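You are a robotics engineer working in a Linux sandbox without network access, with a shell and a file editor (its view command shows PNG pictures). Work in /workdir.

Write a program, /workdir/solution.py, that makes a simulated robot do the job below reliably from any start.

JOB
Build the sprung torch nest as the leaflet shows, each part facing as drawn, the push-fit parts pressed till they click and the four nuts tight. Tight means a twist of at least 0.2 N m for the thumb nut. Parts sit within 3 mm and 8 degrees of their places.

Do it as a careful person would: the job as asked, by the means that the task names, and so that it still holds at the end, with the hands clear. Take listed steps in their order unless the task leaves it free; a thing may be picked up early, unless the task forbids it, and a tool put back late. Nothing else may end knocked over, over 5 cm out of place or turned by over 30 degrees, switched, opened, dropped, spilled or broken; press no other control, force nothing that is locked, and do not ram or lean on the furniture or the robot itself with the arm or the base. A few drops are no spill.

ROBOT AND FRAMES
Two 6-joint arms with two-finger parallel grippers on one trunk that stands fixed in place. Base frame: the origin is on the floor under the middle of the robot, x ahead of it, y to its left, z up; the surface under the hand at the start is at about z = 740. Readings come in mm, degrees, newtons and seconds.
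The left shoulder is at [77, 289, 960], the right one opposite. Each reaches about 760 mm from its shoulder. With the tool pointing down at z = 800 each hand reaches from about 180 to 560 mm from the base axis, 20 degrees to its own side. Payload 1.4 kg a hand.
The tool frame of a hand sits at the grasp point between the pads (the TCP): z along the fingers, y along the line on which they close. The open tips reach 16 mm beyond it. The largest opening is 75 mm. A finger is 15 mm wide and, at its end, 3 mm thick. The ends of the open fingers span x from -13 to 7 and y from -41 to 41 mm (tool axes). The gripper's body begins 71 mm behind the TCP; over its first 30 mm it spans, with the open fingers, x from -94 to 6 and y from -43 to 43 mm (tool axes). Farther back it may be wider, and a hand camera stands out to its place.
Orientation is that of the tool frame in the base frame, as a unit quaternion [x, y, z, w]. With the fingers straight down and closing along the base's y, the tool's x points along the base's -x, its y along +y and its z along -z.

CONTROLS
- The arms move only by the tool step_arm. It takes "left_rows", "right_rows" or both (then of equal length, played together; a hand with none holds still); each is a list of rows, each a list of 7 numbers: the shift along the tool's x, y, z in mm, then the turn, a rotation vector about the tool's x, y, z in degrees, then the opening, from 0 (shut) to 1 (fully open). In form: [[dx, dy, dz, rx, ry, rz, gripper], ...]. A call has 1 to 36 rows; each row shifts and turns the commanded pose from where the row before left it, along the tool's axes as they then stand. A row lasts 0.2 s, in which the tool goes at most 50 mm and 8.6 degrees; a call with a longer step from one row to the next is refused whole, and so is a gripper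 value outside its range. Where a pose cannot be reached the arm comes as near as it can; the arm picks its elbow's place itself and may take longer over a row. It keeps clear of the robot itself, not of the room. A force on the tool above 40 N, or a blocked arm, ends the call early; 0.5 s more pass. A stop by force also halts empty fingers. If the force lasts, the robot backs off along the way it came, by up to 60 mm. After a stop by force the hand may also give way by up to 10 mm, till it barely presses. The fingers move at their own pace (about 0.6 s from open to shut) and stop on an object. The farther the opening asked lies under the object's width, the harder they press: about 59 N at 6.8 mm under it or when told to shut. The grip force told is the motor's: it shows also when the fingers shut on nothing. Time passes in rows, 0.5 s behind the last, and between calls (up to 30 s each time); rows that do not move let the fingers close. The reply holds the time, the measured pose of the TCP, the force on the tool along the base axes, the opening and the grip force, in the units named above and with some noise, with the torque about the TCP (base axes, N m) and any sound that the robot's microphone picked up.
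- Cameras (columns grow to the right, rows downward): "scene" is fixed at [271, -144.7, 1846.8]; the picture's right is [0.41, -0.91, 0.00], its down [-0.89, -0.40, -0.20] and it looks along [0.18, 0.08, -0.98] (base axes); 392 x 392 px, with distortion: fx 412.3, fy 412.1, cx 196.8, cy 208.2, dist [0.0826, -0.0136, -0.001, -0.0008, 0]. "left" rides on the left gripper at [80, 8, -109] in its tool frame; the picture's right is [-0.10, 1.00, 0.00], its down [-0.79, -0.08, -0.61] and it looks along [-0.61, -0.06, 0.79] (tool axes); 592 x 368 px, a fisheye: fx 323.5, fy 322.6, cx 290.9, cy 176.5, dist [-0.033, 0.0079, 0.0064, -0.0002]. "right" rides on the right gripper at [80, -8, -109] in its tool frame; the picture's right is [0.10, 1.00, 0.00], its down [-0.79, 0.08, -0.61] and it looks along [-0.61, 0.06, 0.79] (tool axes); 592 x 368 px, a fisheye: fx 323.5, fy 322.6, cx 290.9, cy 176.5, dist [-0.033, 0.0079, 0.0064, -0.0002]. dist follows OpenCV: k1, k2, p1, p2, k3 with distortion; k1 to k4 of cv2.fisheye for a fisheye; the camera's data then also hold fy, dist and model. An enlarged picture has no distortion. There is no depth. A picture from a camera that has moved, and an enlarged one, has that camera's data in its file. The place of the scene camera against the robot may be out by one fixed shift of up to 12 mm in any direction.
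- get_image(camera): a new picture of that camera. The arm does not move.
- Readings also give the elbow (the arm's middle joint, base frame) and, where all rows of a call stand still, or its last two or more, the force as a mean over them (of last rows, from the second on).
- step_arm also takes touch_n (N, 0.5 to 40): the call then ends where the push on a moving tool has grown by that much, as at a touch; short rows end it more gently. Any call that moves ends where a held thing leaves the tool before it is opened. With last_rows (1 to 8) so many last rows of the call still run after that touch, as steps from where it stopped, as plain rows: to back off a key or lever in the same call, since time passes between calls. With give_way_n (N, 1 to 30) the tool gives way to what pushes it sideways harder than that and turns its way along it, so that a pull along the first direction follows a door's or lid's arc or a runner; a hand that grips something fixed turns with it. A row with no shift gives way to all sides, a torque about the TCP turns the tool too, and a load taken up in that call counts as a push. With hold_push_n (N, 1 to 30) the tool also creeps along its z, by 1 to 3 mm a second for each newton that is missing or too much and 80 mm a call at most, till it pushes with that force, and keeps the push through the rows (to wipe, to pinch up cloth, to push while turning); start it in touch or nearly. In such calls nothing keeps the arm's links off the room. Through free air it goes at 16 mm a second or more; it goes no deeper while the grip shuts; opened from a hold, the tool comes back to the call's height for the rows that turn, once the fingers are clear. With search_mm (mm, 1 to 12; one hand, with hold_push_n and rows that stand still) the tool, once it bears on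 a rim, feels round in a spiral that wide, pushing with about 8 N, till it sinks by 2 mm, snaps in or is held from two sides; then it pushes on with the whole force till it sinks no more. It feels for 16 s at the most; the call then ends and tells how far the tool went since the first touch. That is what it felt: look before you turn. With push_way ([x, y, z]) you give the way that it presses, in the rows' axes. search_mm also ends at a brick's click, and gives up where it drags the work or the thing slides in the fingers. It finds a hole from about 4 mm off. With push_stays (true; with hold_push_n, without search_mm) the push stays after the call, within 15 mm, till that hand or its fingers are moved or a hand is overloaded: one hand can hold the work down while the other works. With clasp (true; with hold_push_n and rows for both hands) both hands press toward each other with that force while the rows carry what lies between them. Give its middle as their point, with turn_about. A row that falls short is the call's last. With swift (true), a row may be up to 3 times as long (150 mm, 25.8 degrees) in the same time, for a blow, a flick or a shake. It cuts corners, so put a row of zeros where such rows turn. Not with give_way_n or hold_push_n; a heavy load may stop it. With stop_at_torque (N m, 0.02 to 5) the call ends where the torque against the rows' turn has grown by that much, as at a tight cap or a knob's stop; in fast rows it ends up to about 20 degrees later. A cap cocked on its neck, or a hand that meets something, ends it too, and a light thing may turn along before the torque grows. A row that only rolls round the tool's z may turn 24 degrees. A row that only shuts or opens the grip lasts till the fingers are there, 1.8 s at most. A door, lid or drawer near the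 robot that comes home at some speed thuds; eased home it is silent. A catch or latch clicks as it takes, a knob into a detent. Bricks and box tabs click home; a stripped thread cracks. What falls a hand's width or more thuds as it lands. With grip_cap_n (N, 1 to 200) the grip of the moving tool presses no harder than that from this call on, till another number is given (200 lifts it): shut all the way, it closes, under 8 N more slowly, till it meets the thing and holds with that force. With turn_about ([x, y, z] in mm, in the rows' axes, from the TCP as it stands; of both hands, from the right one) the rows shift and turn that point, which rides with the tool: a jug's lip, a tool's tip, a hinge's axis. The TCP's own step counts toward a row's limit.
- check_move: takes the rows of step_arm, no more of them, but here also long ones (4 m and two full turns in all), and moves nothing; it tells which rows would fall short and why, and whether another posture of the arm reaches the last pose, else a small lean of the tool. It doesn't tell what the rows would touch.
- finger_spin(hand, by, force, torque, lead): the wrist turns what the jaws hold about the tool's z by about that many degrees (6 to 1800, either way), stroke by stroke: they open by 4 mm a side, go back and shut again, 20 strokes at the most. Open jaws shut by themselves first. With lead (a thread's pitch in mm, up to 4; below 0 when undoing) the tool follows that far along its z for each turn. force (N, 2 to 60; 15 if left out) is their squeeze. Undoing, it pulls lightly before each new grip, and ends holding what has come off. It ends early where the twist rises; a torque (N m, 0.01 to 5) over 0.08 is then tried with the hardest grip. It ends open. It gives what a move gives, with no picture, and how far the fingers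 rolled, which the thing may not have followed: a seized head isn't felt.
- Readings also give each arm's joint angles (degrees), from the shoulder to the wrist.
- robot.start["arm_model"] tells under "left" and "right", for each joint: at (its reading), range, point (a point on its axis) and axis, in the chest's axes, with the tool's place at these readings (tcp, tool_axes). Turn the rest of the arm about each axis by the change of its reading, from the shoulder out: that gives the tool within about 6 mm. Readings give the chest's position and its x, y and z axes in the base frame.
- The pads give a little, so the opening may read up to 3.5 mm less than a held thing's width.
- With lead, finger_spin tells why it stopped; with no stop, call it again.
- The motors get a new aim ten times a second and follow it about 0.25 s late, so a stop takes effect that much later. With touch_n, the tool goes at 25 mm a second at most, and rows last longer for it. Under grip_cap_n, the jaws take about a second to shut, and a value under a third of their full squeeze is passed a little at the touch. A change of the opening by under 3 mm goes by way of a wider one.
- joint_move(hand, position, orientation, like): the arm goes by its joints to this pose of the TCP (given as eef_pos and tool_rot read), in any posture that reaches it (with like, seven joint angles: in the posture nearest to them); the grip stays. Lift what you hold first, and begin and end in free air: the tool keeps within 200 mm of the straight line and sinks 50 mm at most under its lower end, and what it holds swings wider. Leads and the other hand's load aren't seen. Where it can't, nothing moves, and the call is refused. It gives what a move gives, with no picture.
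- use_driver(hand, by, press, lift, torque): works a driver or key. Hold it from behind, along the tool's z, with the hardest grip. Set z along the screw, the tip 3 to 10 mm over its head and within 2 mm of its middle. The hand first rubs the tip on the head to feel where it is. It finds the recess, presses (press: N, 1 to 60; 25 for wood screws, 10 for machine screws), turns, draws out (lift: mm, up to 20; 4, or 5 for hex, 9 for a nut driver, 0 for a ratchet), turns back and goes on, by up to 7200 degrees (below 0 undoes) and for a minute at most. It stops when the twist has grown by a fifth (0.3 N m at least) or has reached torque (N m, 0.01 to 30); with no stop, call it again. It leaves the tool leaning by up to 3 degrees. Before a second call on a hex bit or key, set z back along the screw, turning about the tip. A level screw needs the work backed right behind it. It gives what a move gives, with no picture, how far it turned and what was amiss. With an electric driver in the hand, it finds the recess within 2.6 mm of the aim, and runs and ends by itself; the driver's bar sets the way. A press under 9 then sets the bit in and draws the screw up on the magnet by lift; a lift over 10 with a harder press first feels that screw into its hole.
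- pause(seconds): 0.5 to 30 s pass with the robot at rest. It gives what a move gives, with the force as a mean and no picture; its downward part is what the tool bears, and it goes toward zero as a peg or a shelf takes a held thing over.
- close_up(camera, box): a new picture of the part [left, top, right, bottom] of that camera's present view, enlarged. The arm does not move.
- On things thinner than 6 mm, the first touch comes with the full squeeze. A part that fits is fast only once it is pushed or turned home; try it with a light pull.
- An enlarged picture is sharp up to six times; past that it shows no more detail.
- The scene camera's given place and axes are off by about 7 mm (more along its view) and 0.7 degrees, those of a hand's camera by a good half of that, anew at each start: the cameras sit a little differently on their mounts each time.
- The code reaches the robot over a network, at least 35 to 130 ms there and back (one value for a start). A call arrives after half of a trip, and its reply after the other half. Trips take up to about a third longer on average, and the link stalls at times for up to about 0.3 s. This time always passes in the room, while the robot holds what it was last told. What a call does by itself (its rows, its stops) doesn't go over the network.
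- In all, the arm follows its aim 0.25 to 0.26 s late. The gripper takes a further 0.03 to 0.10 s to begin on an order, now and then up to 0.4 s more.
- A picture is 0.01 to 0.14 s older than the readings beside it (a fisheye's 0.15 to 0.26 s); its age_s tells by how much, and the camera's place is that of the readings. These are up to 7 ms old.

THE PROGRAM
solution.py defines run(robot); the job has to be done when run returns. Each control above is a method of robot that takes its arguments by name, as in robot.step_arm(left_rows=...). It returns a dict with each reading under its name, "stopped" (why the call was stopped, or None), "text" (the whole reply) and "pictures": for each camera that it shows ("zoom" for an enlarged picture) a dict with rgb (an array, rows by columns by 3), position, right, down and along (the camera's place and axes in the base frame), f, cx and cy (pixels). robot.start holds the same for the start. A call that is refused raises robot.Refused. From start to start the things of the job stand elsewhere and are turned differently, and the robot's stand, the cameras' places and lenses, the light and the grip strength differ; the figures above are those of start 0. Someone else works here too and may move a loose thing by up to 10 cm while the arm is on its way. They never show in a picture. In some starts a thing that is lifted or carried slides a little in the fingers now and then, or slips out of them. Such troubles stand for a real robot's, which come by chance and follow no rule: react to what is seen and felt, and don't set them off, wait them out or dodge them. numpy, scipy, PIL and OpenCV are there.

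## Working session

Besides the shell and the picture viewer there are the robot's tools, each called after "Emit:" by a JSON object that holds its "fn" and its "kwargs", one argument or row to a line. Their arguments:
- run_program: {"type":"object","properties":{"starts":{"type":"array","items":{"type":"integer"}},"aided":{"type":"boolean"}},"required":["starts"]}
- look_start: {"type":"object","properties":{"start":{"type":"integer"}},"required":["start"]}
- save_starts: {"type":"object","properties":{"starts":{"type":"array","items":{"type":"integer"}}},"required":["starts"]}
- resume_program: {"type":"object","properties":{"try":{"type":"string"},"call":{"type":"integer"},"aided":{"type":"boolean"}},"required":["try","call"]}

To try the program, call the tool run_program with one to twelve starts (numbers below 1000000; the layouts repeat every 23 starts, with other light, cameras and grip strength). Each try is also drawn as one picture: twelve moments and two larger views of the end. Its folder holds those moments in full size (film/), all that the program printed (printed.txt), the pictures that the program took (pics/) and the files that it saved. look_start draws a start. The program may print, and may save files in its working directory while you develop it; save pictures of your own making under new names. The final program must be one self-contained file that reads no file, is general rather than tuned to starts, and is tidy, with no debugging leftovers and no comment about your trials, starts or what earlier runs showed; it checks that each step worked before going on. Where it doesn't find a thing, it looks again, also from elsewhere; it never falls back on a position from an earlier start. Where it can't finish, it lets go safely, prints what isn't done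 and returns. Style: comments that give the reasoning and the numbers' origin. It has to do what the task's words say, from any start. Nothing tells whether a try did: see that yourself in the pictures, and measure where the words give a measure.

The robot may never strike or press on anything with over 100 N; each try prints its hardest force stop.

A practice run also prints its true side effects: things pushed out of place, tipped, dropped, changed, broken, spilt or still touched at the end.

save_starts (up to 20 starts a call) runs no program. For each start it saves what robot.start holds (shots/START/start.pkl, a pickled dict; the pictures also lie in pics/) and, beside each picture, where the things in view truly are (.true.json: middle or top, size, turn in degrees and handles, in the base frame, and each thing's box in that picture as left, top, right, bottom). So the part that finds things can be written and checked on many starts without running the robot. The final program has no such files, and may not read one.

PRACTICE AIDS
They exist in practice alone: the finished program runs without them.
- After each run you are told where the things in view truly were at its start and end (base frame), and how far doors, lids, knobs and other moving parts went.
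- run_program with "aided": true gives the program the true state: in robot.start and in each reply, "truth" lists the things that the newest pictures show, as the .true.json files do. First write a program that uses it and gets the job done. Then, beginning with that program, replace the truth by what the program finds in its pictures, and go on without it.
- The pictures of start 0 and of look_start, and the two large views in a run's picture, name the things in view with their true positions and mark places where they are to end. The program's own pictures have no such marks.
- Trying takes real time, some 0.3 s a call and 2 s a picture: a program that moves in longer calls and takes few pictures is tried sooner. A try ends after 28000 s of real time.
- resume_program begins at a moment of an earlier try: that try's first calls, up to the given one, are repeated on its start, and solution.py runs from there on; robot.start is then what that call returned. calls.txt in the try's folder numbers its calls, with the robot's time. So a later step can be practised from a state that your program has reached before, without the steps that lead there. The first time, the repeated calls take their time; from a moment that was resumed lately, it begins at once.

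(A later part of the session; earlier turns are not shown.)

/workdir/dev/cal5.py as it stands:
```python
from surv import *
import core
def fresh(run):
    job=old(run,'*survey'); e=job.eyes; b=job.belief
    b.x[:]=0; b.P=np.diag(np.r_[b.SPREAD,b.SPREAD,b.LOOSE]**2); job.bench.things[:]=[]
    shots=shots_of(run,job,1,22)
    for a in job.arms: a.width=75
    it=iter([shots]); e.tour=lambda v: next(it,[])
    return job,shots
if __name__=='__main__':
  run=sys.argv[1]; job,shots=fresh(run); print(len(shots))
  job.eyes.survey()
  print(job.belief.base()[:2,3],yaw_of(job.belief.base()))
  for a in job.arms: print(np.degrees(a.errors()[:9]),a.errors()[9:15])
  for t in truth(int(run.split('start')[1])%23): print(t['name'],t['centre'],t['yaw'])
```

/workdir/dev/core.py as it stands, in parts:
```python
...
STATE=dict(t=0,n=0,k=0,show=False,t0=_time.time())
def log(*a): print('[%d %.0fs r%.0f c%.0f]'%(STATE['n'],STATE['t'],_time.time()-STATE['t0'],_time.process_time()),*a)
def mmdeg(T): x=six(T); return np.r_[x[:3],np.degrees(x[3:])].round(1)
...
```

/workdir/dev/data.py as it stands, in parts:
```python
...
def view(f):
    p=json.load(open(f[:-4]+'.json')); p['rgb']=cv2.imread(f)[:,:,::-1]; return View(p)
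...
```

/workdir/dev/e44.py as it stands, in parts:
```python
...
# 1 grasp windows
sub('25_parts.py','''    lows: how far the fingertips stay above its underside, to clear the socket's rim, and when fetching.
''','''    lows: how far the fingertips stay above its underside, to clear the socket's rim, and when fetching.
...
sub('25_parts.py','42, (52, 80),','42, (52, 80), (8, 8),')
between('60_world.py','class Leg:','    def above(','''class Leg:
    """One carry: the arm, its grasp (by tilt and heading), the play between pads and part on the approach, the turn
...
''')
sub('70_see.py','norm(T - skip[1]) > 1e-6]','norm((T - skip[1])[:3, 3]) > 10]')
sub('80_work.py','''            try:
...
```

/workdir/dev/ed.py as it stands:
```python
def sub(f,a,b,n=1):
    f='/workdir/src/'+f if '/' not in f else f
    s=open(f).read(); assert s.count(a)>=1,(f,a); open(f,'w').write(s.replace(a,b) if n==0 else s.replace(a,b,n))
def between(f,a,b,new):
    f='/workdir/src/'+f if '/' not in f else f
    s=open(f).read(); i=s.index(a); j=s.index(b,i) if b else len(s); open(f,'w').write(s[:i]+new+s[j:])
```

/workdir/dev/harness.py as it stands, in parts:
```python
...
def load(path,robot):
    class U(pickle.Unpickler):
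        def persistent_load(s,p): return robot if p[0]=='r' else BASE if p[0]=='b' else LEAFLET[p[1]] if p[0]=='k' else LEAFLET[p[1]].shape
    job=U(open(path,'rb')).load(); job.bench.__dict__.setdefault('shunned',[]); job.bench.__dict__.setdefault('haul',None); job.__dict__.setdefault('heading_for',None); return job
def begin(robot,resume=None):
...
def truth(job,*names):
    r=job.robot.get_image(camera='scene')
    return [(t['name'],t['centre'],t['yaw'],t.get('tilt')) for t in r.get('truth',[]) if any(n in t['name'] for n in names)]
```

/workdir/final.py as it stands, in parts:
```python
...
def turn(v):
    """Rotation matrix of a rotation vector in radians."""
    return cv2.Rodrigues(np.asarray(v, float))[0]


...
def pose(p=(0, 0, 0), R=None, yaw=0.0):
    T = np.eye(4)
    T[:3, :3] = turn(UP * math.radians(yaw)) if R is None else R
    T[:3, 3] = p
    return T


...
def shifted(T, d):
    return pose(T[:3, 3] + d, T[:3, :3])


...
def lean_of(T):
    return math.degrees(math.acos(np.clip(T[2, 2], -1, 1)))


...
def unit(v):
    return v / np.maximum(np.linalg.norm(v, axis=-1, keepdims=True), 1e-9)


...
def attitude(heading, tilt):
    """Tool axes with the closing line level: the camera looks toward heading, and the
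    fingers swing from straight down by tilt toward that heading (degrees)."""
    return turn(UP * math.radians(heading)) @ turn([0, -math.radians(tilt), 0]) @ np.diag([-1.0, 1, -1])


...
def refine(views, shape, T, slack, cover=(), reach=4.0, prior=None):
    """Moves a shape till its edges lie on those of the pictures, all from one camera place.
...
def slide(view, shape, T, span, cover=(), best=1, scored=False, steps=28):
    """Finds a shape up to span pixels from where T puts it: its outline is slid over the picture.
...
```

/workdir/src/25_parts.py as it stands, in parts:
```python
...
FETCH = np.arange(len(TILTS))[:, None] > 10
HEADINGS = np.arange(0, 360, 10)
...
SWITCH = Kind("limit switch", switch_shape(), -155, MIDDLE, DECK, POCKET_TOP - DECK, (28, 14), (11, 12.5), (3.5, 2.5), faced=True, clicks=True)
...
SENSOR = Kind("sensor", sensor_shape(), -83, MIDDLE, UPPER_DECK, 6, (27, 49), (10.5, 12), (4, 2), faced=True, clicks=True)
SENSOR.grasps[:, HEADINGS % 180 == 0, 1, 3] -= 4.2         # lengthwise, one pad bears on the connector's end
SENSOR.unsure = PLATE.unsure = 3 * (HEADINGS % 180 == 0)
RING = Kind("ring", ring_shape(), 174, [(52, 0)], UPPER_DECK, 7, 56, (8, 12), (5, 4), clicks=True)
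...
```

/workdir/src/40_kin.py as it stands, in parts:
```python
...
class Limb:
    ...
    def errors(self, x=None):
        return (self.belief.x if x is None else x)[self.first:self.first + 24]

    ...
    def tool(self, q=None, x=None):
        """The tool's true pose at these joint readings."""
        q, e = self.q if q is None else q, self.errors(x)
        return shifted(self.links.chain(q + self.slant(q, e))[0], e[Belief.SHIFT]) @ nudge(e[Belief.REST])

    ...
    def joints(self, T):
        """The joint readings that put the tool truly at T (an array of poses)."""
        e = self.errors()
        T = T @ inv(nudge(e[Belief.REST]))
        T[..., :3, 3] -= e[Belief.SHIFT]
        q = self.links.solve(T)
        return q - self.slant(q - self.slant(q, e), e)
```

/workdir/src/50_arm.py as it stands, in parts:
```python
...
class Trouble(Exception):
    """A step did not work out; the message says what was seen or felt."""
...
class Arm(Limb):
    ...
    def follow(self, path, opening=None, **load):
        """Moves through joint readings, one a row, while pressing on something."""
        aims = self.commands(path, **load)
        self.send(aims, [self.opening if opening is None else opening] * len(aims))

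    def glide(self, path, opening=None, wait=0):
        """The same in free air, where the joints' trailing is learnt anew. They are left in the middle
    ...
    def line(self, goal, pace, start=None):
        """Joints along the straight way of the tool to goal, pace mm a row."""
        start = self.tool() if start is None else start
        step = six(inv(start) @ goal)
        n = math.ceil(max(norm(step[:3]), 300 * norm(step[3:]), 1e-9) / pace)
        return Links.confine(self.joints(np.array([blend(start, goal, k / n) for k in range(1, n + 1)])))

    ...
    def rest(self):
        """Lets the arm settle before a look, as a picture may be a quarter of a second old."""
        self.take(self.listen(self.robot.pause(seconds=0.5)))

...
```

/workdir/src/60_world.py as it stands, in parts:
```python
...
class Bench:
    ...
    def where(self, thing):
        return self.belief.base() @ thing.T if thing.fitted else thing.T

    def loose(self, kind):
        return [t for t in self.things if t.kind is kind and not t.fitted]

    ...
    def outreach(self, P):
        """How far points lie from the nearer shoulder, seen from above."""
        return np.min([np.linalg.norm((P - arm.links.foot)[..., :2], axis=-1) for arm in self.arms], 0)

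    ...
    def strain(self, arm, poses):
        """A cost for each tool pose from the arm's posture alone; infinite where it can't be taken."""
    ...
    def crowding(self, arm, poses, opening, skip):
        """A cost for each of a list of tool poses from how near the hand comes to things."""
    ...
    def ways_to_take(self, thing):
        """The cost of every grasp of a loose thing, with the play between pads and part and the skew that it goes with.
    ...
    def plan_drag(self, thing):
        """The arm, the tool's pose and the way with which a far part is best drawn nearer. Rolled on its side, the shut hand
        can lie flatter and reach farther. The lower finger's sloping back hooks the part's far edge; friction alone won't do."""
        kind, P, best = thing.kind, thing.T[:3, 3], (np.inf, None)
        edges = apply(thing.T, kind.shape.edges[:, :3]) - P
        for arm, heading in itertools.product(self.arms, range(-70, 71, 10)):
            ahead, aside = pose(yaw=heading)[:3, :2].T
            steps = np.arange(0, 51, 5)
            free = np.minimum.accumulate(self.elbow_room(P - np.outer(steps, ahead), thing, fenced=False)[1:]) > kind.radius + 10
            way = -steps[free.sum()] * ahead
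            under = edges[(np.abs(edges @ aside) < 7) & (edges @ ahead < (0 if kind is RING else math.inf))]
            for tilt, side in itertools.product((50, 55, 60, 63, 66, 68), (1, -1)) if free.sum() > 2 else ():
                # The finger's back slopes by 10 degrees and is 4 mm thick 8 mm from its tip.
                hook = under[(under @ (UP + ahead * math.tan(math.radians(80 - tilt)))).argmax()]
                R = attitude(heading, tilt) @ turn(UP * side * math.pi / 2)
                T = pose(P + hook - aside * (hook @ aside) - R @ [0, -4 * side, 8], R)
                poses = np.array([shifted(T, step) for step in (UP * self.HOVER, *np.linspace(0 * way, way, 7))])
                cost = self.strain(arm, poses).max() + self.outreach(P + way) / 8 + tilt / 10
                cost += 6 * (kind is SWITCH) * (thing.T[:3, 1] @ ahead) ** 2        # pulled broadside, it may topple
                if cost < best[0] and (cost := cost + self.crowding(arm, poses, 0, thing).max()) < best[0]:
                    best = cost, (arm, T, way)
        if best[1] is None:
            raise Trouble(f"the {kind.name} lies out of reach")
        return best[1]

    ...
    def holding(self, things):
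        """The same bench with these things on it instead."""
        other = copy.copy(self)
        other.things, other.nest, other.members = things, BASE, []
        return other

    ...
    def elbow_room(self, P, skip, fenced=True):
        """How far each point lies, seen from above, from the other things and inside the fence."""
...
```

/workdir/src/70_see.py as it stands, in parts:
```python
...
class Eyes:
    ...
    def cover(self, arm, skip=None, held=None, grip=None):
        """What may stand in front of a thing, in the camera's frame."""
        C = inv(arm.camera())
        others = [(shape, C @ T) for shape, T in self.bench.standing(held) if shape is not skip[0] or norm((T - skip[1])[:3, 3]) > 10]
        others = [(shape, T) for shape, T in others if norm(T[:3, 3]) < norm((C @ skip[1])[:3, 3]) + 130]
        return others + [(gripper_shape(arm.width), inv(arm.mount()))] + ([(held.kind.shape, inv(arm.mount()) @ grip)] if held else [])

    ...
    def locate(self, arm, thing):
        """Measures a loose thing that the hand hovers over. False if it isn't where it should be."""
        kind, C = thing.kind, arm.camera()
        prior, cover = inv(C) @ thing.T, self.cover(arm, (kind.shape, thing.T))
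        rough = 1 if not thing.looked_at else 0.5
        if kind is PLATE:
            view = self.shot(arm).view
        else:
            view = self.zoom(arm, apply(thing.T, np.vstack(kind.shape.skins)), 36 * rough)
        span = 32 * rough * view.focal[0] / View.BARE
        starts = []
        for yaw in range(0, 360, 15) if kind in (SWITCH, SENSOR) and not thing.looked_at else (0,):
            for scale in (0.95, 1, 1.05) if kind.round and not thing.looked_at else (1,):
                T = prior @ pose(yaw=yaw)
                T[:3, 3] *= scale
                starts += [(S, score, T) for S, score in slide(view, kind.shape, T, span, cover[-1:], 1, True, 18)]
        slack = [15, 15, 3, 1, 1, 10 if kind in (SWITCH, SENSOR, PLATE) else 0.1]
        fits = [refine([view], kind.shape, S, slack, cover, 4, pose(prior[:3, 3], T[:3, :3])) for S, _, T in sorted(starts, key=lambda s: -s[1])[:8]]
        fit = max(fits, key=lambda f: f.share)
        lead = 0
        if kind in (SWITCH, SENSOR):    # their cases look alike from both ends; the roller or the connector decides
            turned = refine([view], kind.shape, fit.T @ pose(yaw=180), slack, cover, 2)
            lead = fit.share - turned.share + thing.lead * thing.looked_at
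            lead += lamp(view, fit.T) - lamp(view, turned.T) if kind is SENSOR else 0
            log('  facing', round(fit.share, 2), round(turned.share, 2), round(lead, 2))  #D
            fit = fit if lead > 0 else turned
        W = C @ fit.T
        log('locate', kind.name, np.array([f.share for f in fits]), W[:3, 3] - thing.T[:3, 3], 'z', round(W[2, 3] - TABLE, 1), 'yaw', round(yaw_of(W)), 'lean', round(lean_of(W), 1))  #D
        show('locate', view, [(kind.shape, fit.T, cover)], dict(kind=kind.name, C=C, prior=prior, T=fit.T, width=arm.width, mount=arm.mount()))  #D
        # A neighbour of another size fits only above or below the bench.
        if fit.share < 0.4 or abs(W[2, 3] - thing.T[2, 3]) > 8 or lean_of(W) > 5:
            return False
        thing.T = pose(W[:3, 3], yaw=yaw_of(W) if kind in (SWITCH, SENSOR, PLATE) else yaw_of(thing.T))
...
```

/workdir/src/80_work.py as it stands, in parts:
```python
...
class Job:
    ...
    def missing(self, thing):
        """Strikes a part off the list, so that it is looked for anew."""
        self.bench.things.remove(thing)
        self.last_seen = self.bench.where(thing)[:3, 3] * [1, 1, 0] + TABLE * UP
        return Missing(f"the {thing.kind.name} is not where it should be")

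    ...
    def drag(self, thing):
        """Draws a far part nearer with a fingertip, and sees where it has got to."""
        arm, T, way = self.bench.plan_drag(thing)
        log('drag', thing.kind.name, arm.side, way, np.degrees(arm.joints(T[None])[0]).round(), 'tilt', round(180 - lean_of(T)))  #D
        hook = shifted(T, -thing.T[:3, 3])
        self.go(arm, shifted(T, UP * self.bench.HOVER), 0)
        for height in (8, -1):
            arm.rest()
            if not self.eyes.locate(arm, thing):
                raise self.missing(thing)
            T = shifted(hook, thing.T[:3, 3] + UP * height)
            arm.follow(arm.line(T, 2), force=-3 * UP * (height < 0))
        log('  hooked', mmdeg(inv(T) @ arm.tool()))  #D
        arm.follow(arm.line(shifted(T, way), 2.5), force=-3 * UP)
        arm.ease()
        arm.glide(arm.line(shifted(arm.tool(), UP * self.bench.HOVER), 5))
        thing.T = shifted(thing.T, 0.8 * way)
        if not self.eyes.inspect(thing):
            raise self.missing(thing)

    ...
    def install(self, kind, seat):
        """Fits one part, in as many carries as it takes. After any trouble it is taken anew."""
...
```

```bash
cd /workdir; cut -c1-240 $(ls -d runs/* | tail -1)/out.txt; cat > solution.py <<'EOF'
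import sys; sys.path.insert(0,'/workdir/dev')
from harness import *
def run(robot):
    job=begin(robot,('044_start14',22)); b=job.bench; core.STATE['spy']=True
    job.install(SWITCH,SWITCH.seats[0]); log(truth(job,'switch'))
EOF
```

```text
[0 0s r1 c2] haul [-36.71   9.84   0.  ] right (600,-23) h-8 t35 q[31 76 19 59 22 32] 7.337709637920954
[52 105s r9 c3] sight 0.65 [-1.6 -3.8  3.2 -0.2  0.2  0.2]
[52 105s r9 c3]   surprise 7 [-0. -0.  0.  0. -0.  0.]
[56 109s r15 c4] sight 0.71 [-0.4 -1.4 -0.1  0.1 -0.   0.1]
[56 109s r15 c4]   surprise 3 [-0. -0. -0.  0. -0.  0.]
[58 114s r18 c4]   width 20.1 (np.float64(20.6),)
[60 115s r21 c4]   hauled 33.6 7.0 [ 1.9  4.4 -3.9 -0.9 -0.8  0.1] [14.9, 2.8, -9.0] [([601.0, -25.0, 779.0], 172.0)]
[62 117s r23 c4]   hauled 33.0 7.8 [ 2.8  4.3 -3.8 -1.  -1.5  0.3] [12.7, 0.4, -7.9] [([601.0, -25.0, 779.0], 172.0)]
[64 118s r25 c5]   hauled 32.5 8.6 [ 3.1  4.3 -4.2 -0.9 -1.6  0.4] [13.9, 0.7, -9.8] [([601.0, -25.0, 779.0], 172.0)]
[66 120s r27 c5]   hauled 32.5 9.4 [ 2.9  4.7 -4.4 -0.9 -1.6  0.4] [11.6, -2.6, -12.8] [([601.0, -25.0, 779.0], 172.0)]
[68 122s r29 c5]   hauled 31.5 10.200000000000001 [ 3.6  4.8 -5.3 -0.8 -1.4  0.2] [12.3, -1.8, -11.5] [([600.0, -25.0, 779.0], 172.0)]
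[70 124s r32 c5]   hauled 30.7 11.000000000000002 [ 4.1  4.7 -6.  -0.7 -1.6  0.3] [21.1, 4.0, -12.6] [([600.0, -25.0, 779.0], 172.0)]
[72 125s r34 c5]   hauled 28.0 11.800000000000002 [ 6.2  5.2 -7.6 -0.9 -1.5  0.4] [18.3, 2.6, -10.5] [([597.0, -24.0, 779.0], 172.0)]
[74 127s r36 c5]   hauled 25.2 12.600000000000003 [ 8.7  5.3 -8.9 -0.6 -1.1  0.3] [13.7, -1.4, -13.1] [([595.0, -24.0, 779.0], 172.0)]
[76 128s r38 c5]   hauled 20.2 12.600000000000003 [ 12.3   6.2 -12.4  -0.6  -0.7   0.3] [21.9, 2.2, -12.6] [([590.0, -23.0, 779.0], 172.0)]
[78 130s r41 c5]   hauled 13.6 12.600000000000003 [ 17.4   6.9 -16.4  -0.6  -0.7   0. ] [18.1, 0.4, -12.0] [([584.0, -21.0, 779.0], 172.0)]
[80 132s r43 c5]   hauled 8.5 12.600000000000003 [ 21.6   7.8 -19.3  -0.6  -0.9   0. ] [20.2, 2.3, -11.9] [([579.0, -20.0, 779.0], 172.0)]
[82 134s r45 c5]   hauled 3.0 12.600000000000003 [ 25.8   7.8 -23.   -0.7  -0.7   0.1] [20.4, 2.6, -12.1] [([574.0, -19.0, 779.0], 172.0)]
[88 139s r52 c6] sight 0.69 [-1.5  2.9  0.7  0.1 -0.   0. ]
[88 139s r52 c6]   surprise 1 [ 0.  0.  0.  0. -0.  0.]
[89 139s r53 c6] [('nest base', [574.0, -19.0, 779.0], 172.0, 0)] [578.06 -12.46] 172.32160331794827
[89 139s r56 c9]   way thumb nut [ 784. -344.] inf 0 thumb nut 0
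[91 147s r61 c9] locate thumb nut [0.97 0.97 0.97] [ 9.06 -4.19 -0.92] z -0.9 yaw 0 lean 0.3
[91 147s r62 c10] drag thumb nut right [-50.  -0.  -0.] [ -0.  97.  12.   6.   1. -91.] tilt 68
[94 156s r69 c11] locate thumb nut [0.94] [ 1.74 -1.86 -0.6 ] z -1.5 yaw 0 lean 0.2
[97 160s r73 c11] locate thumb nut [0.96] [ 1.74 -0.39 -0.85] z -2.4 yaw 0 lean 0.2
[98 162s r74 c11]   hooked [-5.7  1.7 -2.9 -0.1 -0.5 -0.1]
[103 177s r87 c12] locate thumb nut [0.96 0.96 0.97] [-4.62  3.36  1.11] z -1.3 yaw 0 lean 0.3
[103 177s r90 c15] leg thumb nut right [ 550. -300.] (743,-345) h-10 t53 q[-2 80 24 25  7  3] (541,-300) h0 t53 q[  0  41 109 -21   1  -1]
[105 184s r94 c15] locate thumb nut [0.88] [ 1.   -1.47 -0.32] z -1.6 yaw 0 lean 0.4
[109 189s r99 c16] in hand thumb nut 0.95 [ 0.9 -0.1 -0.1 -0.3  0.1 -0. ]
[109 189s r99 c16]   at grasp [-0.3  1.4 -0.9 -0.1 -0.1 -0.1] [ 1.43 -0.52  0.76]
[110 190s r100 c16]   width 24.6 (np.float64(26.0), np.float64(26.0))
[112 195s r108 c16] in hand thumb nut 0.97 [-0.2  0.2  0.2 -0.8  0.3 -0. ]
[113 197s r110 c16]   put down [ 1.5 -0.9 -2.4  0.  -0.3  0.3]
[116 199s r114 c16] [('guide bush', [697.0, -376.0, 748.0], 16.0, 0), ('guide bush', [329.0, -365.0, 748.0], -36.0, 0), ('guide bush', [429.0, 48.0, 748.0], 38.0, 0), ('guide bush', [475.0, -246.0, 748.0], 102.0, 0), ('thumb nut', [546.0, -
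```

Emit:
{"fn": "resume_program", "kwargs": {
  "try": "044_start14",
  "call": 22,
  "aided": true
}}

```text
start 14: the program crashed; ended at 814 s after 315 calls; force stops 0; side effects: none; picture: runs/049_start14/film.png
truly, at the start (base frame, mm): nest base middle [550.0, -55.0, 779.0], turned -90.0 degrees; die spring middle [460.0, 139.0, 755.0], turned 97.0 degrees; die spring middle [434.0, 4.0, 755.0], turned 48.0 degrees; die spring middle [454.0, 265.0, 755.0], turned -81.0 degrees; die spring middle [488.0, 203.0, 755.0], turned 136.0 degrees; nest plate middle [664.0, 177.0, 751.0], turned -96.0 degrees; guide bush middle [675.0, -149.0, 748.0], turned 58.0 degrees; guide bush middle [689.0, -238.0, 748.0], turned -42.0 degrees; guide bush middle [475.0, -331.0, 748.0], turned -103.0 degrees; guide bush middle [418.0, -130.0, 748.0], turned -29.0 degrees; limit switch middle [703.0, -1.0, 755.0], turned -59.0 degrees; stop buffer middle [391.0, 213.0, 753.0], turned 155.0 degrees; stop buffer middle [547.0, 208.0, 753.0], turned -128.0 degrees; thumb nut middle [611.0, -294.0, 747.0], turned -112.0 degrees; thumb nut middle [487.0, -274.0, 747.0], turned 70.0 degrees; thumb nut middle [562.0, -286.0, 747.0], turned 163.0 degrees
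truly, at the end (base frame, mm): nest base middle [550.0, -55.0, 779.0], turned -90.0 degrees; die spring middle [460.0, 139.0, 755.0], turned 97.0 degrees; die spring middle [434.0, 4.0, 755.0], turned 48.0 degrees; die spring middle [454.0, 265.0, 755.0], turned -81.0 degrees; die spring middle [488.0, 203.0, 755.0], turned 136.0 degrees; nest plate middle [664.0, 177.0, 751.0], turned -96.0 degrees; guide bush middle [675.0, -149.0, 748.0], turned 58.0 degrees; guide bush middle [689.0, -238.0, 748.0], turned -42.0 degrees; guide bush middle [475.0, -331.0, 748.0], turned -103.0 degrees; guide bush middle [418.0, -130.0, 748.0], turned -29.0 degrees; limit switch middle [674.0, 7.0, 747.0], turned -139.0 degrees; stop buffer middle [391.0, 213.0, 753.0], turned 155.0 degrees; stop buffer middle [547.0, 208.0, 753.0], turned -128.0 degrees; thumb nut middle [611.0, -294.0, 747.0], turned -112.0 degrees; thumb nut middle [487.0, -274.0, 747.0], turned 70.0 degrees; thumb nut middle [562.0, -286.0, 747.0], turned 163.0 degrees
Traceback (most recent call last):
  File "solution.py", line 5, in run
    job.install(SWITCH,SWITCH.seats[0]); log(truth(job,'switch'))
    ~~~~~~~~~~~^^^^^^^^^^^^^^^^^^^^^^^^
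  File "/workdir/dev/../src/80_work.py", line 427, in install
    raise Trouble(f"many tries did not fit the {kind.name}")
core.Trouble: many tries did not fit the limit switch
```

```bash
cd /workdir; cut -c1-200 $(ls -d runs/* | tail -1)/out.txt | head -70
```

```text
[0 0s r30 c2]   way limit switch [712.   0.] 8.4 0 limit switch 0
[24 40s r37 c4]   facing 0.88 0.63 0.25
[24 40s r37 c4] locate limit switch [0.53 0.88 0.47 0.86 0.53 0.54 0.54 0.47] [ 8.94 -2.57  0.9 ] z 0.9 yaw -62 lean 0.9
[24 40s r38 c6] drag limit switch left [-46.98  17.1   -0.  ] [-21.  88.  18.  18.  -2. -91.] tilt 60
[28 54s r49 c6]   facing 0.64 0.45 0.44
[28 54s r49 c6] locate limit switch [0.64] [ 1.91 -8.08 -0.21] z 0.7 yaw -60 lean 1.7
[31 58s r54 c7]   facing 0.37 0.48 0.33
[31 58s r54 c7] locate limit switch [0.37] [ 1.45 -8.35  3.95] z 4.6 yaw -58 lean 0.5
Trouble with the limit switch: the limit switch is not where it should be
[64 123s r110 c8] nest 0.84 [ 1.3 -0.4 -0.2 -0.1 -0.2 -0.1]
[64 123s r115 c13] tube [(0.82, 0.6, array([664., -76.])), (0.24, 0.51, array([ 776., -428.])), (0.29, 0.47, array([ 576., -436.])), (0.23, 0.44, array([ 492., -436.])), (0.36, 0.44, array([752.,  40.
[64 123s r115 c13] ring [(0.85, 0.81, array([ 336., -236.]))]
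[64 123s r116 c14] sensor [(0.65, 0.81, array([ 652., -380.]))]
[64 123s r116 c14] limit switch [(0.54, 0.9, array([712.,   0.]))]
[64 123s r116 c14] stop buffer [(0.85, 0.81, array([560., 204.])), (0.76, 0.68, array([404., 208.]))]
[64 123s r117 c15] red spring [(0.94, 0.88, array([472., 136.])), (0.94, 0.86, array([468., 260.]))]
[64 123s r117 c15] blue spring [(0.92, 0.68, array([504., 200.])), (0.89, 0.65, array([448.,   0.])), (0.52, 0.58, array([500., 392.]))]
[64 123s r117 c15] thumb nut [(0.77, 0.66, array([ 620., -296.])), (0.79, 0.64, array([ 572., -288.])), (0.69, 0.61, array([ 452., -212.])), (0.69, 0.6, array([ 496., -272.])), (0.34, 0.2, array([ 628
[64 123s r119 c17] guide bush [(0.84, 0.83, array([ 488., -336.])), (0.84, 0.83, array([ 704., -240.])), (0.89, 0.81, array([ 432., -132.])), (0.49, 0.64, array([748., 132.])), (0.47, 0.61, array([748
[64 123s r119 c17] stock [('plate', array([678.74, 170.63])), ('tube', array([664., -76.])), ('ring', array([ 336., -236.])), ('sensor', array([ 652., -380.])), ('limit switch', array([712.,   0.])), 
[64 123s r119 c17]   way limit switch [712.   0.] 9.0 0 limit switch 0
[66 136s r130 c21]   facing 0.87 0.56 0.3
[66 136s r130 c21] locate limit switch [0.53 0.85 0.65 0.87 0.55 0.55 0.86 0.42] [ 8.42 -2.63  1.06] z 1.1 yaw -61 lean 0.5
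[66 136s r132 c22] drag limit switch left [-46.98  17.1   -0.  ] [-21.  88.  18.  18.  -2. -91.] tilt 60
[70 151s r141 c23]   facing 0.54 0.51 0.33
[70 151s r141 c23] locate limit switch [0.54] [ 1.89 -7.95  0.35] z 1.4 yaw -58 lean 2.8
[73 155s r145 c23]   facing 0.41 0.58 0.16
[73 155s r145 c23] locate limit switch [0.41] [ 7.46 -7.35  0.27] z 1.7 yaw -62 lean 3.1
[74 158s r147 c23]   hooked [-1.1 12.9 -7.6 -1.5 -0.5  0.3]
[80 174s r163 c25]   facing 0.83 0.57 0.26
[80 174s r163 c25] locate limit switch [0.83 0.5  0.4  0.56 0.73 0.39 0.47 0.42] [13.66 -4.14  0.65] z 2.3 yaw -154 lean 0.4
[80 174s r164 c27] drag limit switch left [-43.3  25.   -0. ] [-20.  79.  38.   8.   8. -85.] tilt 60
[84 188s r174 c28]   facing 0.85 0.54 0.57
[84 188s r174 c28] locate limit switch [0.85] [ 3.36 -7.45 -4.6 ] z -2.3 yaw -154 lean 0.2
[87 192s r179 c28]   facing 0.82 0.62 0.77
[87 192s r179 c28] locate limit switch [0.82] [ 0.29 -1.39 -0.09] z -2.4 yaw -154 lean 0.3
[88 194s r181 c28]   hooked [ 0.4  3.8  0.3 -0.7 -0.1  0.3]
[94 211s r200 c31]   facing 0.91 0.67 0.24
[94 211s r200 c31] locate limit switch [0.91 0.91 0.67 0.29 0.38 0.89 0.68 0.31] [23.43 -9.9   3.56] z 1.2 yaw -149 lean 0.8
[94 211s r203 c34] leg limit switch left [325. -75.] (693,1) h-59 t56 q[-19  91 -10  44  31  25] (320,-67) h-60 t56 q[-52  37 120 -29   5   4]
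[97 226s r214 c34]   facing 0.7 0.49 0.45
[97 226s r214 c34] locate limit switch [0.7] [ 2.37 -8.11 -1.13] z 0.1 yaw -148 lean 1.6
[97 226s r216 c36] drag limit switch left [-43.3  25.   -0. ] [-21.  88.  16.  26.   6. -85.] tilt 55
[100 237s r224 c38]   facing 0.79 0.59 0.64
[100 237s r224 c38] locate limit switch [0.79] [ 6.03 -1.2  -1.52] z -1.4 yaw -150 lean 0.1
[103 240s r228 c38]   facing 0.7 0.64 0.7
[103 240s r228 c38] locate limit switch [0.7] [10.38 -3.47 -4.92] z -6.4 yaw -149 lean 1.1
[104 243s r231 c38]   hooked [  5.8  -1.9 -13.5   1.7   0.7   0.2]
[110 259s r247 c40]   facing 0.33 0.29 0.04
[110 259s r247 c40] locate limit switch [0.32 0.32 0.31 0.26 0.22 0.24 0.29 0.33] [7.7  2.48 5.71] z -0.7 yaw -55 lean 0.9
[113 270s r257 c42]   facing 0.34 0.28 0.06
[113 270s r257 c42] locate limit switch [0.25 0.34 0.25 0.27 0.27 0.28 0.28 0.2 ] [ 9.19 -1.54  2.6 ] z -3.8 yaw 32 lean 0.5
[115 274s r263 c44]   facing 0.46 0.28 0.18
[115 274s r263 c44] locate limit switch [0.09 0.22 0.46 0.38 0.28 0.25 0.31 0.32] [3.77 6.68 0.4 ] z -6.0 yaw 178 lean 0.1
[115 274s r265 c46] drag limit switch left [-43.3  25.   -0. ] [-20.  85.  19.  30.   7. -84.] tilt 50
[118 285s r273 c47]   facing 0.13 0.08 0.23
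[118 285s r273 c47] locate limit switch [0.13] [ 0.9  -5.81  1.6 ] z -4.4 yaw 178 lean 0.3
Trouble with the limit switch: the limit switch is not where it should be
[149 343s r325 c48] nest 0.82 [ 0.8  0.2  0.1 -0.1 -0.1 -0.1]
[149 343s r332 c55] tube [(0.79, 0.71, array([664., -76.])), (0.26, 0.64, array([ 816., -432.])), (0.39, 0.52, array([748.,  32.])), (0.23, 0.45, array([ 500., -436.])), (0.26, 0.44, array([ 604., -43
[149 343s r333 c56] ring [(0.9, 0.83, array([ 336., -236.]))]
[149 343s r333 c56] sensor [(0.63, 0.78, array([ 652., -380.]))]
[149 343s r334 c57] limit switch [(0.56, 0.88, array([692.,  -4.]))]
[149 343s r334 c57] stop buffer [(0.85, 0.82, array([560., 204.])), (0.76, 0.66, array([404., 208.]))]
[149 343s r335 c58] red spring [(0.95, 0.87, array([476., 136.])), (0.94, 0.86, array([468., 264.]))]
[149 343s r335 c58] blue spring [(0.89, 0.73, array([448.,   0.])), (0.93, 0.68, array([504., 200.])), (0.53, 0.6, array([500., 392.]))]
[149 343s r335 c58] thumb nut [(0.74, 0.63, array([ 452., -212.])), (0.66, 0.59, array([ 500., -272.])), (0.74, 0.59, array([ 620., -296.])), (0.74, 0.57, array([ 572., -284.])), (0.38, 0.24, array([ 
[149 343s r337 c60] guide bush [(0.9, 0.84, array([ 432., -132.])), (0.91, 0.83, array([ 704., -240.])), (0.84, 0.82, array([ 492., -336.])), (0.82, 0.71, array([ 692., -152.])), (0.5, 0.6, array([748
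[149 343s r337 c60] stock [('plate', array([679.54, 171.93])), ('tube', array([664., -76.])), ('ring', array([ 336., -236.])), ('sensor', array([ 652., -380.])), ('limit switch', array([692.,  -4.])),
[149 343s r339 c62]   way limit switch [692.  -4.] 11.0 6.0 limit switch 6.0
```

```bash
cd /workdir; cat dev/mont.py; python3 - <<'EOF'
import sys; sys.path.insert(0,'dev')
import cv2,glob,numpy as np
fs=[f'runs/049_start14/dbg/{n:04d}_locate.jpg' for n in (24,28,31,70,73,80,84,87,94,100,103,110)]
ims=[cv2.resize(cv2.imread(f),(320,320)) for f in fs]
for im,f in zip(ims,fs): cv2.putText(im,f[-15:-11],(5,20),0,0.7,(0,0,255),2)
cv2.imwrite('v/a.png',np.vstack([np.hstack(ims[i:i+4]) for i in (0,4,8)]))
EOF
```

```text
import sys, cv2, numpy as np
def mont(files, out, cols=3, scale=1.0, label=True):
    ims=[]
    for f in files:
        im=cv2.imread(f) if isinstance(f,str) else f
        if scale!=1: im=cv2.resize(im,None,fx=scale,fy=scale,interpolation=cv2.INTER_CUBIC if scale>1 else cv2.INTER_AREA)
        if label and isinstance(f,str): cv2.putText(im,f.split('/')[-1][:-4],(3,12),0,0.4,(0,0,255),1)
        ims.append(im)
    h=max(i.shape[0] for i in ims); w=max(i.shape[1] for i in ims)
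    rows=(len(ims)+cols-1)//cols
    M=np.zeros((rows*h,cols*w,3),np.uint8)
    for k,im in enumerate(ims):
        M[k//cols*h:k//cols*h+im.shape[0],k%cols*w:k%cols*w+im.shape[1]]=im
    cv2.imwrite(out,M)
if __name__=='__main__':
    mont(sys.argv[4:],sys.argv[1],int(sys.argv[2]),float(sys.argv[3]))
```

View /workdir/v/a.png

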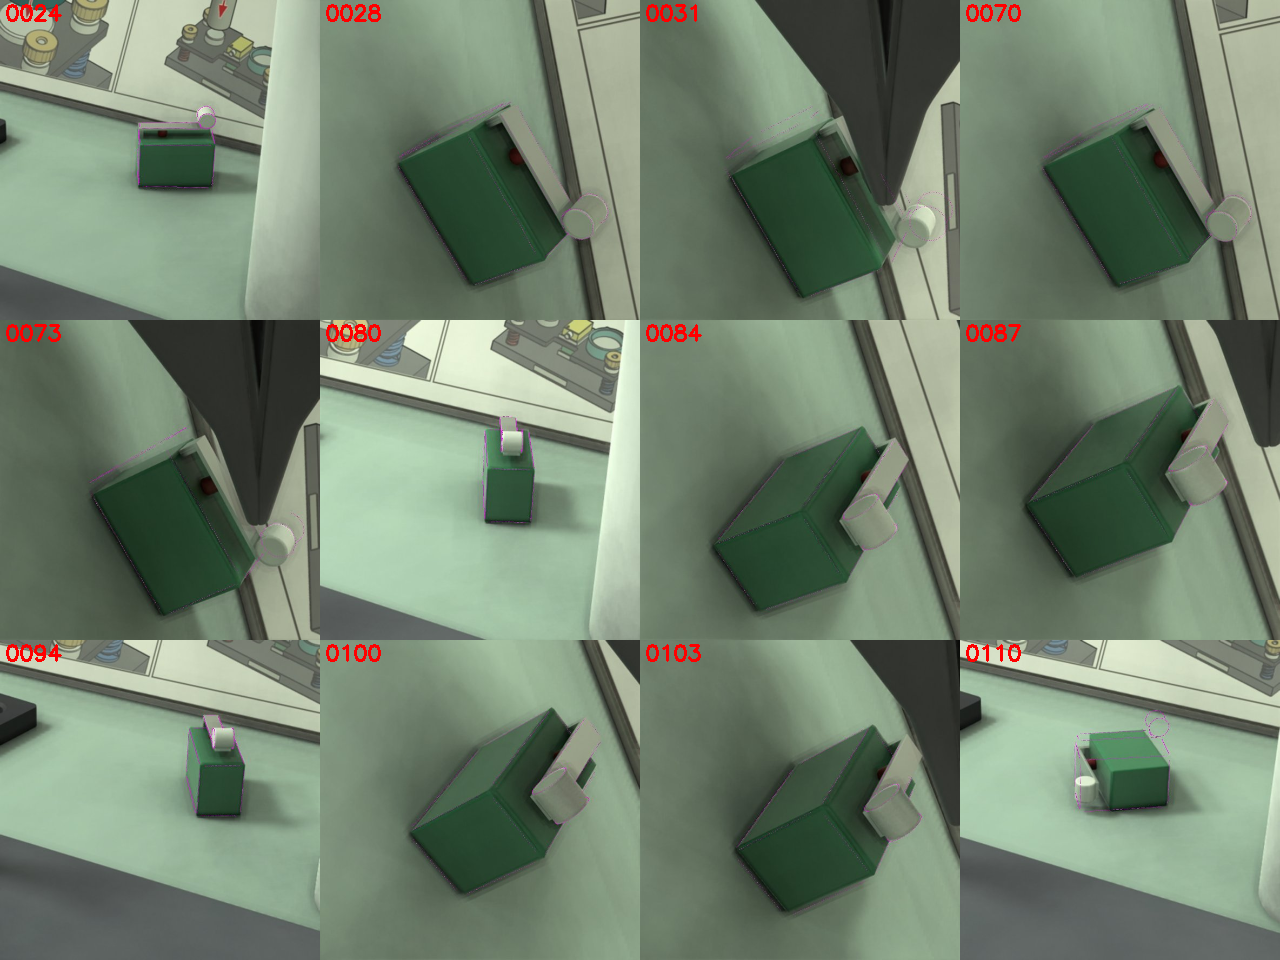

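```bash
cd /workdir/dev; cat > t32.py <<'EOF'
from dry2 import *
job=old('044_start14','*survey'); b=job.bench
for a in job.arms: print(a.side,np.degrees(a.errors()[:9]),a.errors()[9:15],np.degrees(a.errors()[15:18]))
sw=b.loose(SWITCH)[0]; sw.T=pose((721,-3,740),yaw=-60); sw.looked_at=True
nt=b.holding([t for t in b.things if t.kind is not TUBE])
base=SWITCH.grasps.copy()
for back in (0,3,6,10,14):
    G=base.copy(); G[...,:3,3]+=back*unit(G[...,:3,0]*[1,1,0])*FETCH[...,None]; SWITCH.grasps=G
    for bb in (b,nt):
        take,play,skew=bb.ways_to_take(sw); a,t,h=np.unravel_index(take.argmin(),take.shape)
        print(back,'tube' if bb is b else 'none',round(take.min(),1),skew,job.arms[a].side,TILTS[t],HEADINGS[h],np.degrees(job.arms[a].joints((sw.T@pose(yaw=skew)@G[t,h])[None])[0]).round())
EOF
python3 t32.py; grep -n "locate\|leg" ../runs/044_start14/out.txt | head -5 | cut -c1-200
```

```text
left [ 0.14 -0.45 -0.48 -3.72  1.2   0.24  0.6  -0.27  0.18] [-4.64 -0.1  -1.58 -0.5  -4.73  6.19] [ 0.2  -0.09 -0.3 ]
right [-0.23 -0.39  0.13 -2.48  0.92  0.9   0.03  0.07  0.09] [ 3.47  0.69  0.65  6.91 -4.71  2.6 ] [ 0.09  0.02 -0.07]
0 tube inf 0 left -10 0 [ -28.   87. -151.  105.   -7.   32.]
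0 none inf 0 left -10 0 [ -28.   87. -151.  105.   -7.   32.]
3 tube inf 0 left -10 0 [ -28.   87. -151.  105.   -7.   32.]
3 none inf 0 left -10 0 [ -28.   87. -151.  105.   -7.   32.]
6 tube inf 0 left -10 0 [ -28.   87. -151.  105.   -7.   32.]
6 none inf 0 left -10 0 [ -28.   87. -151.  105.   -7.   32.]
10 tube inf 0 left -10 0 [ -28.   87. -151.  105.   -7.   32.]
10 none inf 0 left -10 0 [ -28.   87. -151.  105.   -7.   32.]
14 tube 13.6 35 left 56 0 [-24.  86.  13.  29.  -1.   0.]
14 none 13.6 35 left 56 0 [-24.  86.  13.  29.  -1.   0.]
21:[24 60s r142 c26] locate limit switch [0.53 0.85 0.79 0.86 0.53 0.52 0.72 0.47] [ 8.91 -2.76  0.47] z 0.5 yaw -63 lean 1.0
```

```bash
cd /workdir/dev; cat > e.py <<'EOF'
from ed import *
between('60_world.py','''            ahead, aside = pose(yaw=heading)''','''        if best[1] is None:
            raise Trouble(f"the {kind.name} lies''','''            ahead, along, steps = pose(yaw=heading)[:3, 0], thing.T[:3, 0], np.arange(0, 51, 5)
            out = along * np.sign(along @ ahead) if kind is SWITCH else ahead       # pulled broadside, the narrow switch topples
            free = np.minimum.accumulate(self.elbow_room(P - np.outer(steps, out), thing, fenced=False)[1:]) > kind.radius + 10
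            way, under = -steps[free.sum()] * out, edges[edges @ ahead < (0 if kind is RING else math.inf)]
            for tilt, side in itertools.product((50, 55, 60, 63, 66, 68), (1, -1)) if -way @ ahead > 12 and out @ ahead > 0.6 else ():
                # The finger's back slopes by 10 degrees and is 4 mm thick 8 mm from its tip.
                hook = under[(under @ (UP + ahead * math.tan(math.radians(80 - tilt)))).argmax()]
                R = attitude(heading, tilt) @ turn(UP * side * math.pi / 2)
                T = pose(P + hook - R @ [0, -4 * side, 8], R)
                poses = np.array([shifted(T, step) for step in (UP * self.HOVER, *np.linspace(0 * way, way, 7))])
                cost = self.strain(arm, poses).max() + self.outreach(P + way) / 8 + tilt / 10
                if cost < best[0] and (cost := cost + self.crowding(arm, poses, 0, thing).max()) < best[0]:
                    best = cost, (arm, T, way)
''')
sub('80_work.py','''        for height in (8, -1):
            arm.rest()
            if not self.eyes.locate(arm, thing):
                raise self.missing(thing)
            T = shifted(hook, thing.T[:3, 3] + UP * height)
            arm.follow(arm.line(T, 2), force=-3 * UP * (height < 0))
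        log('  hooked', mmdeg(inv(T) @ arm.tool()))  #D
''','''        for height in (14, 6):
            arm.rest()
            if not self.eyes.locate(arm, thing):
                raise self.missing(thing)
            arm.glide(arm.line(shifted(hook, thing.T[:3, 3] + UP * height), 2))
        T = shifted(hook, thing.T[:3, 3] - UP)
        arm.follow(arm.line(T, 2), force=-3 * UP)
        log('  hooked', mmdeg(inv(T) @ arm.tool()), np.degrees(arm.q).round())  #D
''')
sub('70_see.py','''        fit = max(fits, key=lambda f: f.share)
        lead = 0
''','''        fit = max(fits, key=lambda f: f.share)
        for scale in (0.95, 1.05, 0.9, 1.1):        # from a new posture, the distance may be out by a tenth
            if fit.share < 0.75:
                T = pose(scale * prior[:3, 3], fit.T[:3, :3])
                fit = max(fit, refine([view], kind.shape, slide(view, kind.shape, T, span, cover[-1:], steps=18)[0], slack, cover, 4, T), key=lambda f: f.share)
        lead = 0
''')
sub('25_parts.py','''SENSOR.unsure =''','''for box, spare in ((SWITCH, (3, 7)), (SENSOR, (7, 12))):    # to fetch a box, it does to pinch its near end
    box.grasps[..., :3, 3] += unit(box.grasps[..., :3, 0] * [1, 1, 0]) * (FETCH * np.where(HEADINGS % 180, *spare))[..., None]
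SENSOR.unsure =''')
EOF
python3 e.py; cat > t33.py <<'EOF'
from dry2 import *
import core; core.log=print
run='049_start14'; job=old('044_start14','*survey'); b=job.bench
sw=b.loose(SWITCH)[0]; sw.T=pose((721,-3,740),yaw=-60); sw.looked_at=True
a,T,way=b.plan_drag(sw); print(a.side,way,np.degrees(a.joints(T[None])[0]).round(),180-lean_of(T),T[:3,3])
P={n:f for n,f in zip([int(l.split()[0][1:]) for l in open(f'../runs/{run}/texts.txt') if l.startswith('#') and l.split()[1] in('get_image','close_up')],[f for f in sorted(glob.glob(f'../runs/{run}/pics/*.png'),key=lambda f:int(os.path.basename(f).split('_')[0])) if int(os.path.basename(f).split('_')[0])>0][-len([1 for l in open(f'../runs/{run}/texts.txt') if l.startswith('#') and l.split()[1] in('get_image','close_up')]):])}
for n in (28,70,100):
    d=pickle.load(open(f'../runs/{run}/dbg/{n:04d}_locate.pkl','rb')); v=view(P[n]); arm=job.arms[0]
    arm.camera=lambda x=None:d['C']; arm.width=d['width']; job.eyes.zoom=lambda *a:v
    sw.T=d['C']@d['prior']; sw.looked_at=True; job.eyes.locate(arm,sw)
EOF
python3 t33.py
```

```text
left [-25.   43.3  -0. ] [-22.  89.  17.  18.  -3. -91.] 59.999999999999986 [724.92 -10.13 776.45]
  facing 0.88 0.65 0.23
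locate limit switch [0.64] [ 4.56 -7.71 -2.3 ] z -1.4 yaw -59 lean 0.6
  facing 0.61 0.53 0.32
locate limit switch [0.54] [ 5.76 -7.83 -2.58] z -1.5 yaw -59 lean 2.5
  facing 0.79 0.59 0.51
locate limit switch [0.79] [ 6.03 -1.2  -1.52] z -1.4 yaw -150 lean 0.1
```

```bash
cd /workdir/dev; cat > e.py <<'EOF'
from ed import *
between('70_see.py','''        starts = []
        for yaw in range(0, 360, 15)''','''        lead = 0
''','''        slack, fits = [15, 15, 3, 1, 1, 10 if kind in (SWITCH, SENSOR, PLATE) else 0.1], []
        yaws = range(0, 360, 15) if kind in (SWITCH, SENSOR) and not thing.looked_at else (0,)
        for scales in (1,), (0.95, 1.05), (0.9, 1.1):       # from a new posture, the distance may be out by a tenth
            turned = [pose(scale * prior[:3, 3], prior[:3, :3]) @ pose(yaw=yaw) for yaw in yaws for scale in scales]
            starts = sorted(((*slide(view, kind.shape, T, span, cover[-1:], 1, True, 18)[0], T) for T in turned), key=lambda s: -s[1])
            fits += [refine([view], kind.shape, S, slack, cover, 4, pose(prior[:3, 3], T[:3, :3])) for S, _, T in starts[:8]]
            fit = max(fits, key=lambda f: f.share)
            if fit.share > 0.8:
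                break
''')
EOF
python3 e.py; python3 t33.py;  cd /workdir; cat > solution.py <<'EOF'
import sys; sys.path.insert(0,'/workdir/dev')
from harness import *
def run(robot):
    job=begin(robot,('044_start14',22)); b=job.bench; core.STATE['strict']=True
    try: job.install(SWITCH,SWITCH.seats[0])
    except Exception: traceback.print_exc(file=sys.stdout)
    log(truth(job,'switch'))
EOF
```

```text
left [-25.   43.3  -0. ] [-22.  89.  17.  18.  -3. -91.] 59.999999999999986 [724.92 -10.13 776.45]
  facing 0.88 0.65 0.23
locate limit switch [0.64 0.88 0.67] [ 4.59 -7.71 -2.37] z -1.5 yaw -59 lean 0.4
  facing 0.87 0.67 0.44
locate limit switch [0.54 0.87 0.27] [ 5.6  -7.91 -2.65] z -1.6 yaw -59 lean 0.4
  facing 0.83 0.57 0.7
locate limit switch [0.79 0.83 0.71] [ 7.65 -0.77 -2.44] z -2.4 yaw -149 lean 0.1
```

Emit:
{"fn": "resume_program", "kwargs": {
  "try": "044_start14",
  "call": 22,
  "aided": true
}}

```text
start 14: the program ran to its end; ended at 55 s after 7 calls; force stops 0; side effects: none; picture: runs/050_start14/film.png
truly, at the start (base frame, mm): nest base middle [550.0, -55.0, 779.0], turned -90.0 degrees; die spring middle [460.0, 139.0, 755.0], turned 97.0 degrees; die spring middle [434.0, 4.0, 755.0], turned 48.0 degrees; die spring middle [454.0, 265.0, 755.0], turned -81.0 degrees; die spring middle [488.0, 203.0, 755.0], turned 136.0 degrees; nest plate middle [664.0, 177.0, 751.0], turned -96.0 degrees; guide bush middle [675.0, -149.0, 748.0], turned 58.0 degrees; guide bush middle [689.0, -238.0, 748.0], turned -42.0 degrees; guide bush middle [475.0, -331.0, 748.0], turned -103.0 degrees; guide bush middle [418.0, -130.0, 748.0], turned -29.0 degrees; limit switch middle [703.0, -1.0, 755.0], turned -59.0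 degrees; stop buffer middle [391.0, 213.0, 753.0], turned 155.0 degrees; stop buffer middle [547.0, 208.0, 753.0], turned -128.0 degrees; thumb nut middle [611.0, -294.0, 747.0], turned -112.0 degrees; thumb nut middle [487.0, -274.0, 747.0], turned 70.0 degrees; thumb nut middle [562.0, -286.0, 747.0], turned 163.0 degrees
truly, at the end (base frame, mm): nest base middle [550.0, -55.0, 779.0], turned -90.0 degrees; die spring middle [460.0, 139.0, 755.0], turned 97.0 degrees; die spring middle [434.0, 4.0, 755.0], turned 48.0 degrees; die spring middle [454.0, 265.0, 755.0], turned -81.0 degrees; die spring middle [488.0, 203.0, 755.0], turned 136.0 degrees; nest plate middle [664.0, 177.0, 751.0], turned -96.0 degrees; guide bush middle [675.0, -149.0, 748.0], turned 58.0 degrees; guide bush middle [689.0, -238.0, 748.0], turned -42.0 degrees; guide bush middle [475.0, -331.0, 748.0], turned -103.0 degrees; guide bush middle [418.0, -130.0, 748.0], turned -29.0 degrees; limit switch middle [703.0, -1.0, 755.0], turned -59.0 degrees; stop buffer middle [391.0, 213.0, 753.0], turned 155.0 degrees; stop buffer middle [547.0, 208.0, 753.0], turned -128.0 degrees; thumb nut middle [611.0, -294.0, 747.0], turned -112.0 degrees; thumb nut middle [487.0, -274.0, 747.0], turned 70.0 degrees; thumb nut middle [562.0, -286.0, 747.0], turned 163.0 degrees
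```

```bash
cd /workdir; cut -c1-200 $(ls -d runs/* | tail -1)/out.txt | grep -v "facing\|surprise" | head -60
```

```text
[0 0s r1 c3]   way limit switch [712.   0.] 12.1 0 limit switch 0
[24 41s r8 c6] locate limit switch [0.63 0.55 0.51 0.53 0.84 0.87 0.51 0.41] [ 9.68 -3.33  0.98] z 1.0 yaw -64 lean 1.0
[24 41s r9 c7] drag limit switch left [-22.18  44.81  -0.  ] [-22.  89.  16.  19.  -3. -91.] tilt 60
[28 54s r19 c8] locate limit switch [0.29 0.3  0.25 0.26 0.3 ] [ 0.63 -2.23 -2.29] z -1.3 yaw -59 lean 0.9
Trouble with the limit switch: the limit switch is not where it should be
Traceback (most recent call last):
  File "solution.py", line 5, in run
    try: job.install(SWITCH,SWITCH.seats[0])
         ~~~~~~~~~~~^^^^^^^^^^^^^^^^^^^^^^^^
  File "/workdir/dev/../src/80_work.py", line 414, in install
    self.carry(mover, None)
    ~~~~~~~~~~^^^^^^^^^^^^^
  File "/workdir/dev/../src/80_work.py", line 392, in carry
    leg = self.approach(thing, seat)
  File "/workdir/dev/../src/80_work.py", line 166, in approach
    self.drag(thing)
    ~~~~~~~~~^^^^^^^
  File "/workdir/dev/../src/80_work.py", line 191, in drag
    raise self.missing(thing)
core.Missing: the limit switch is not where it should be
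[29 54s r20 c8] [('limit switch', [703.0, -1.0, 755.0], -59.0, 0)]
```

View /workdir/runs/050_start14/dbg/0028_locate.jpg

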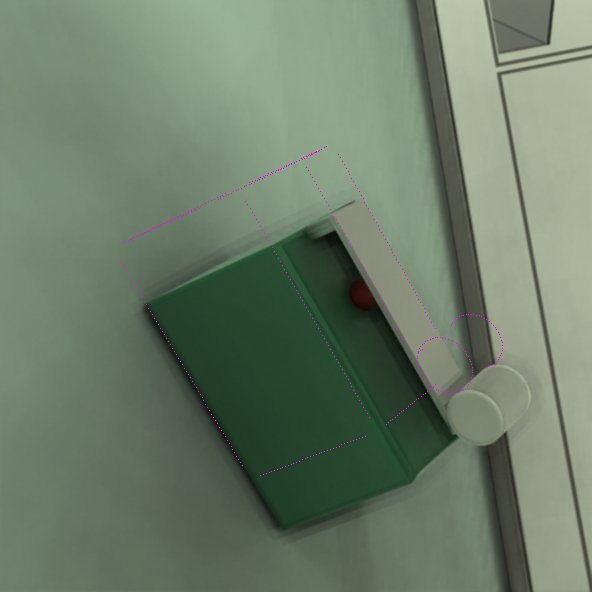

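```bash
cd /workdir/dev; cat > e.py <<'EOF'
from ed import *
sub('70_see.py','        rough = 1 if not thing.looked_at else 0.5\n','')
sub('70_see.py','np.vstack(kind.shape.skins)), 36 * rough)','np.vstack(kind.shape.skins)), 38)')
sub('70_see.py','span = 32 * rough * view','span = 34 * view')
EOF
python3 e.py
```

```text
(no output)
```

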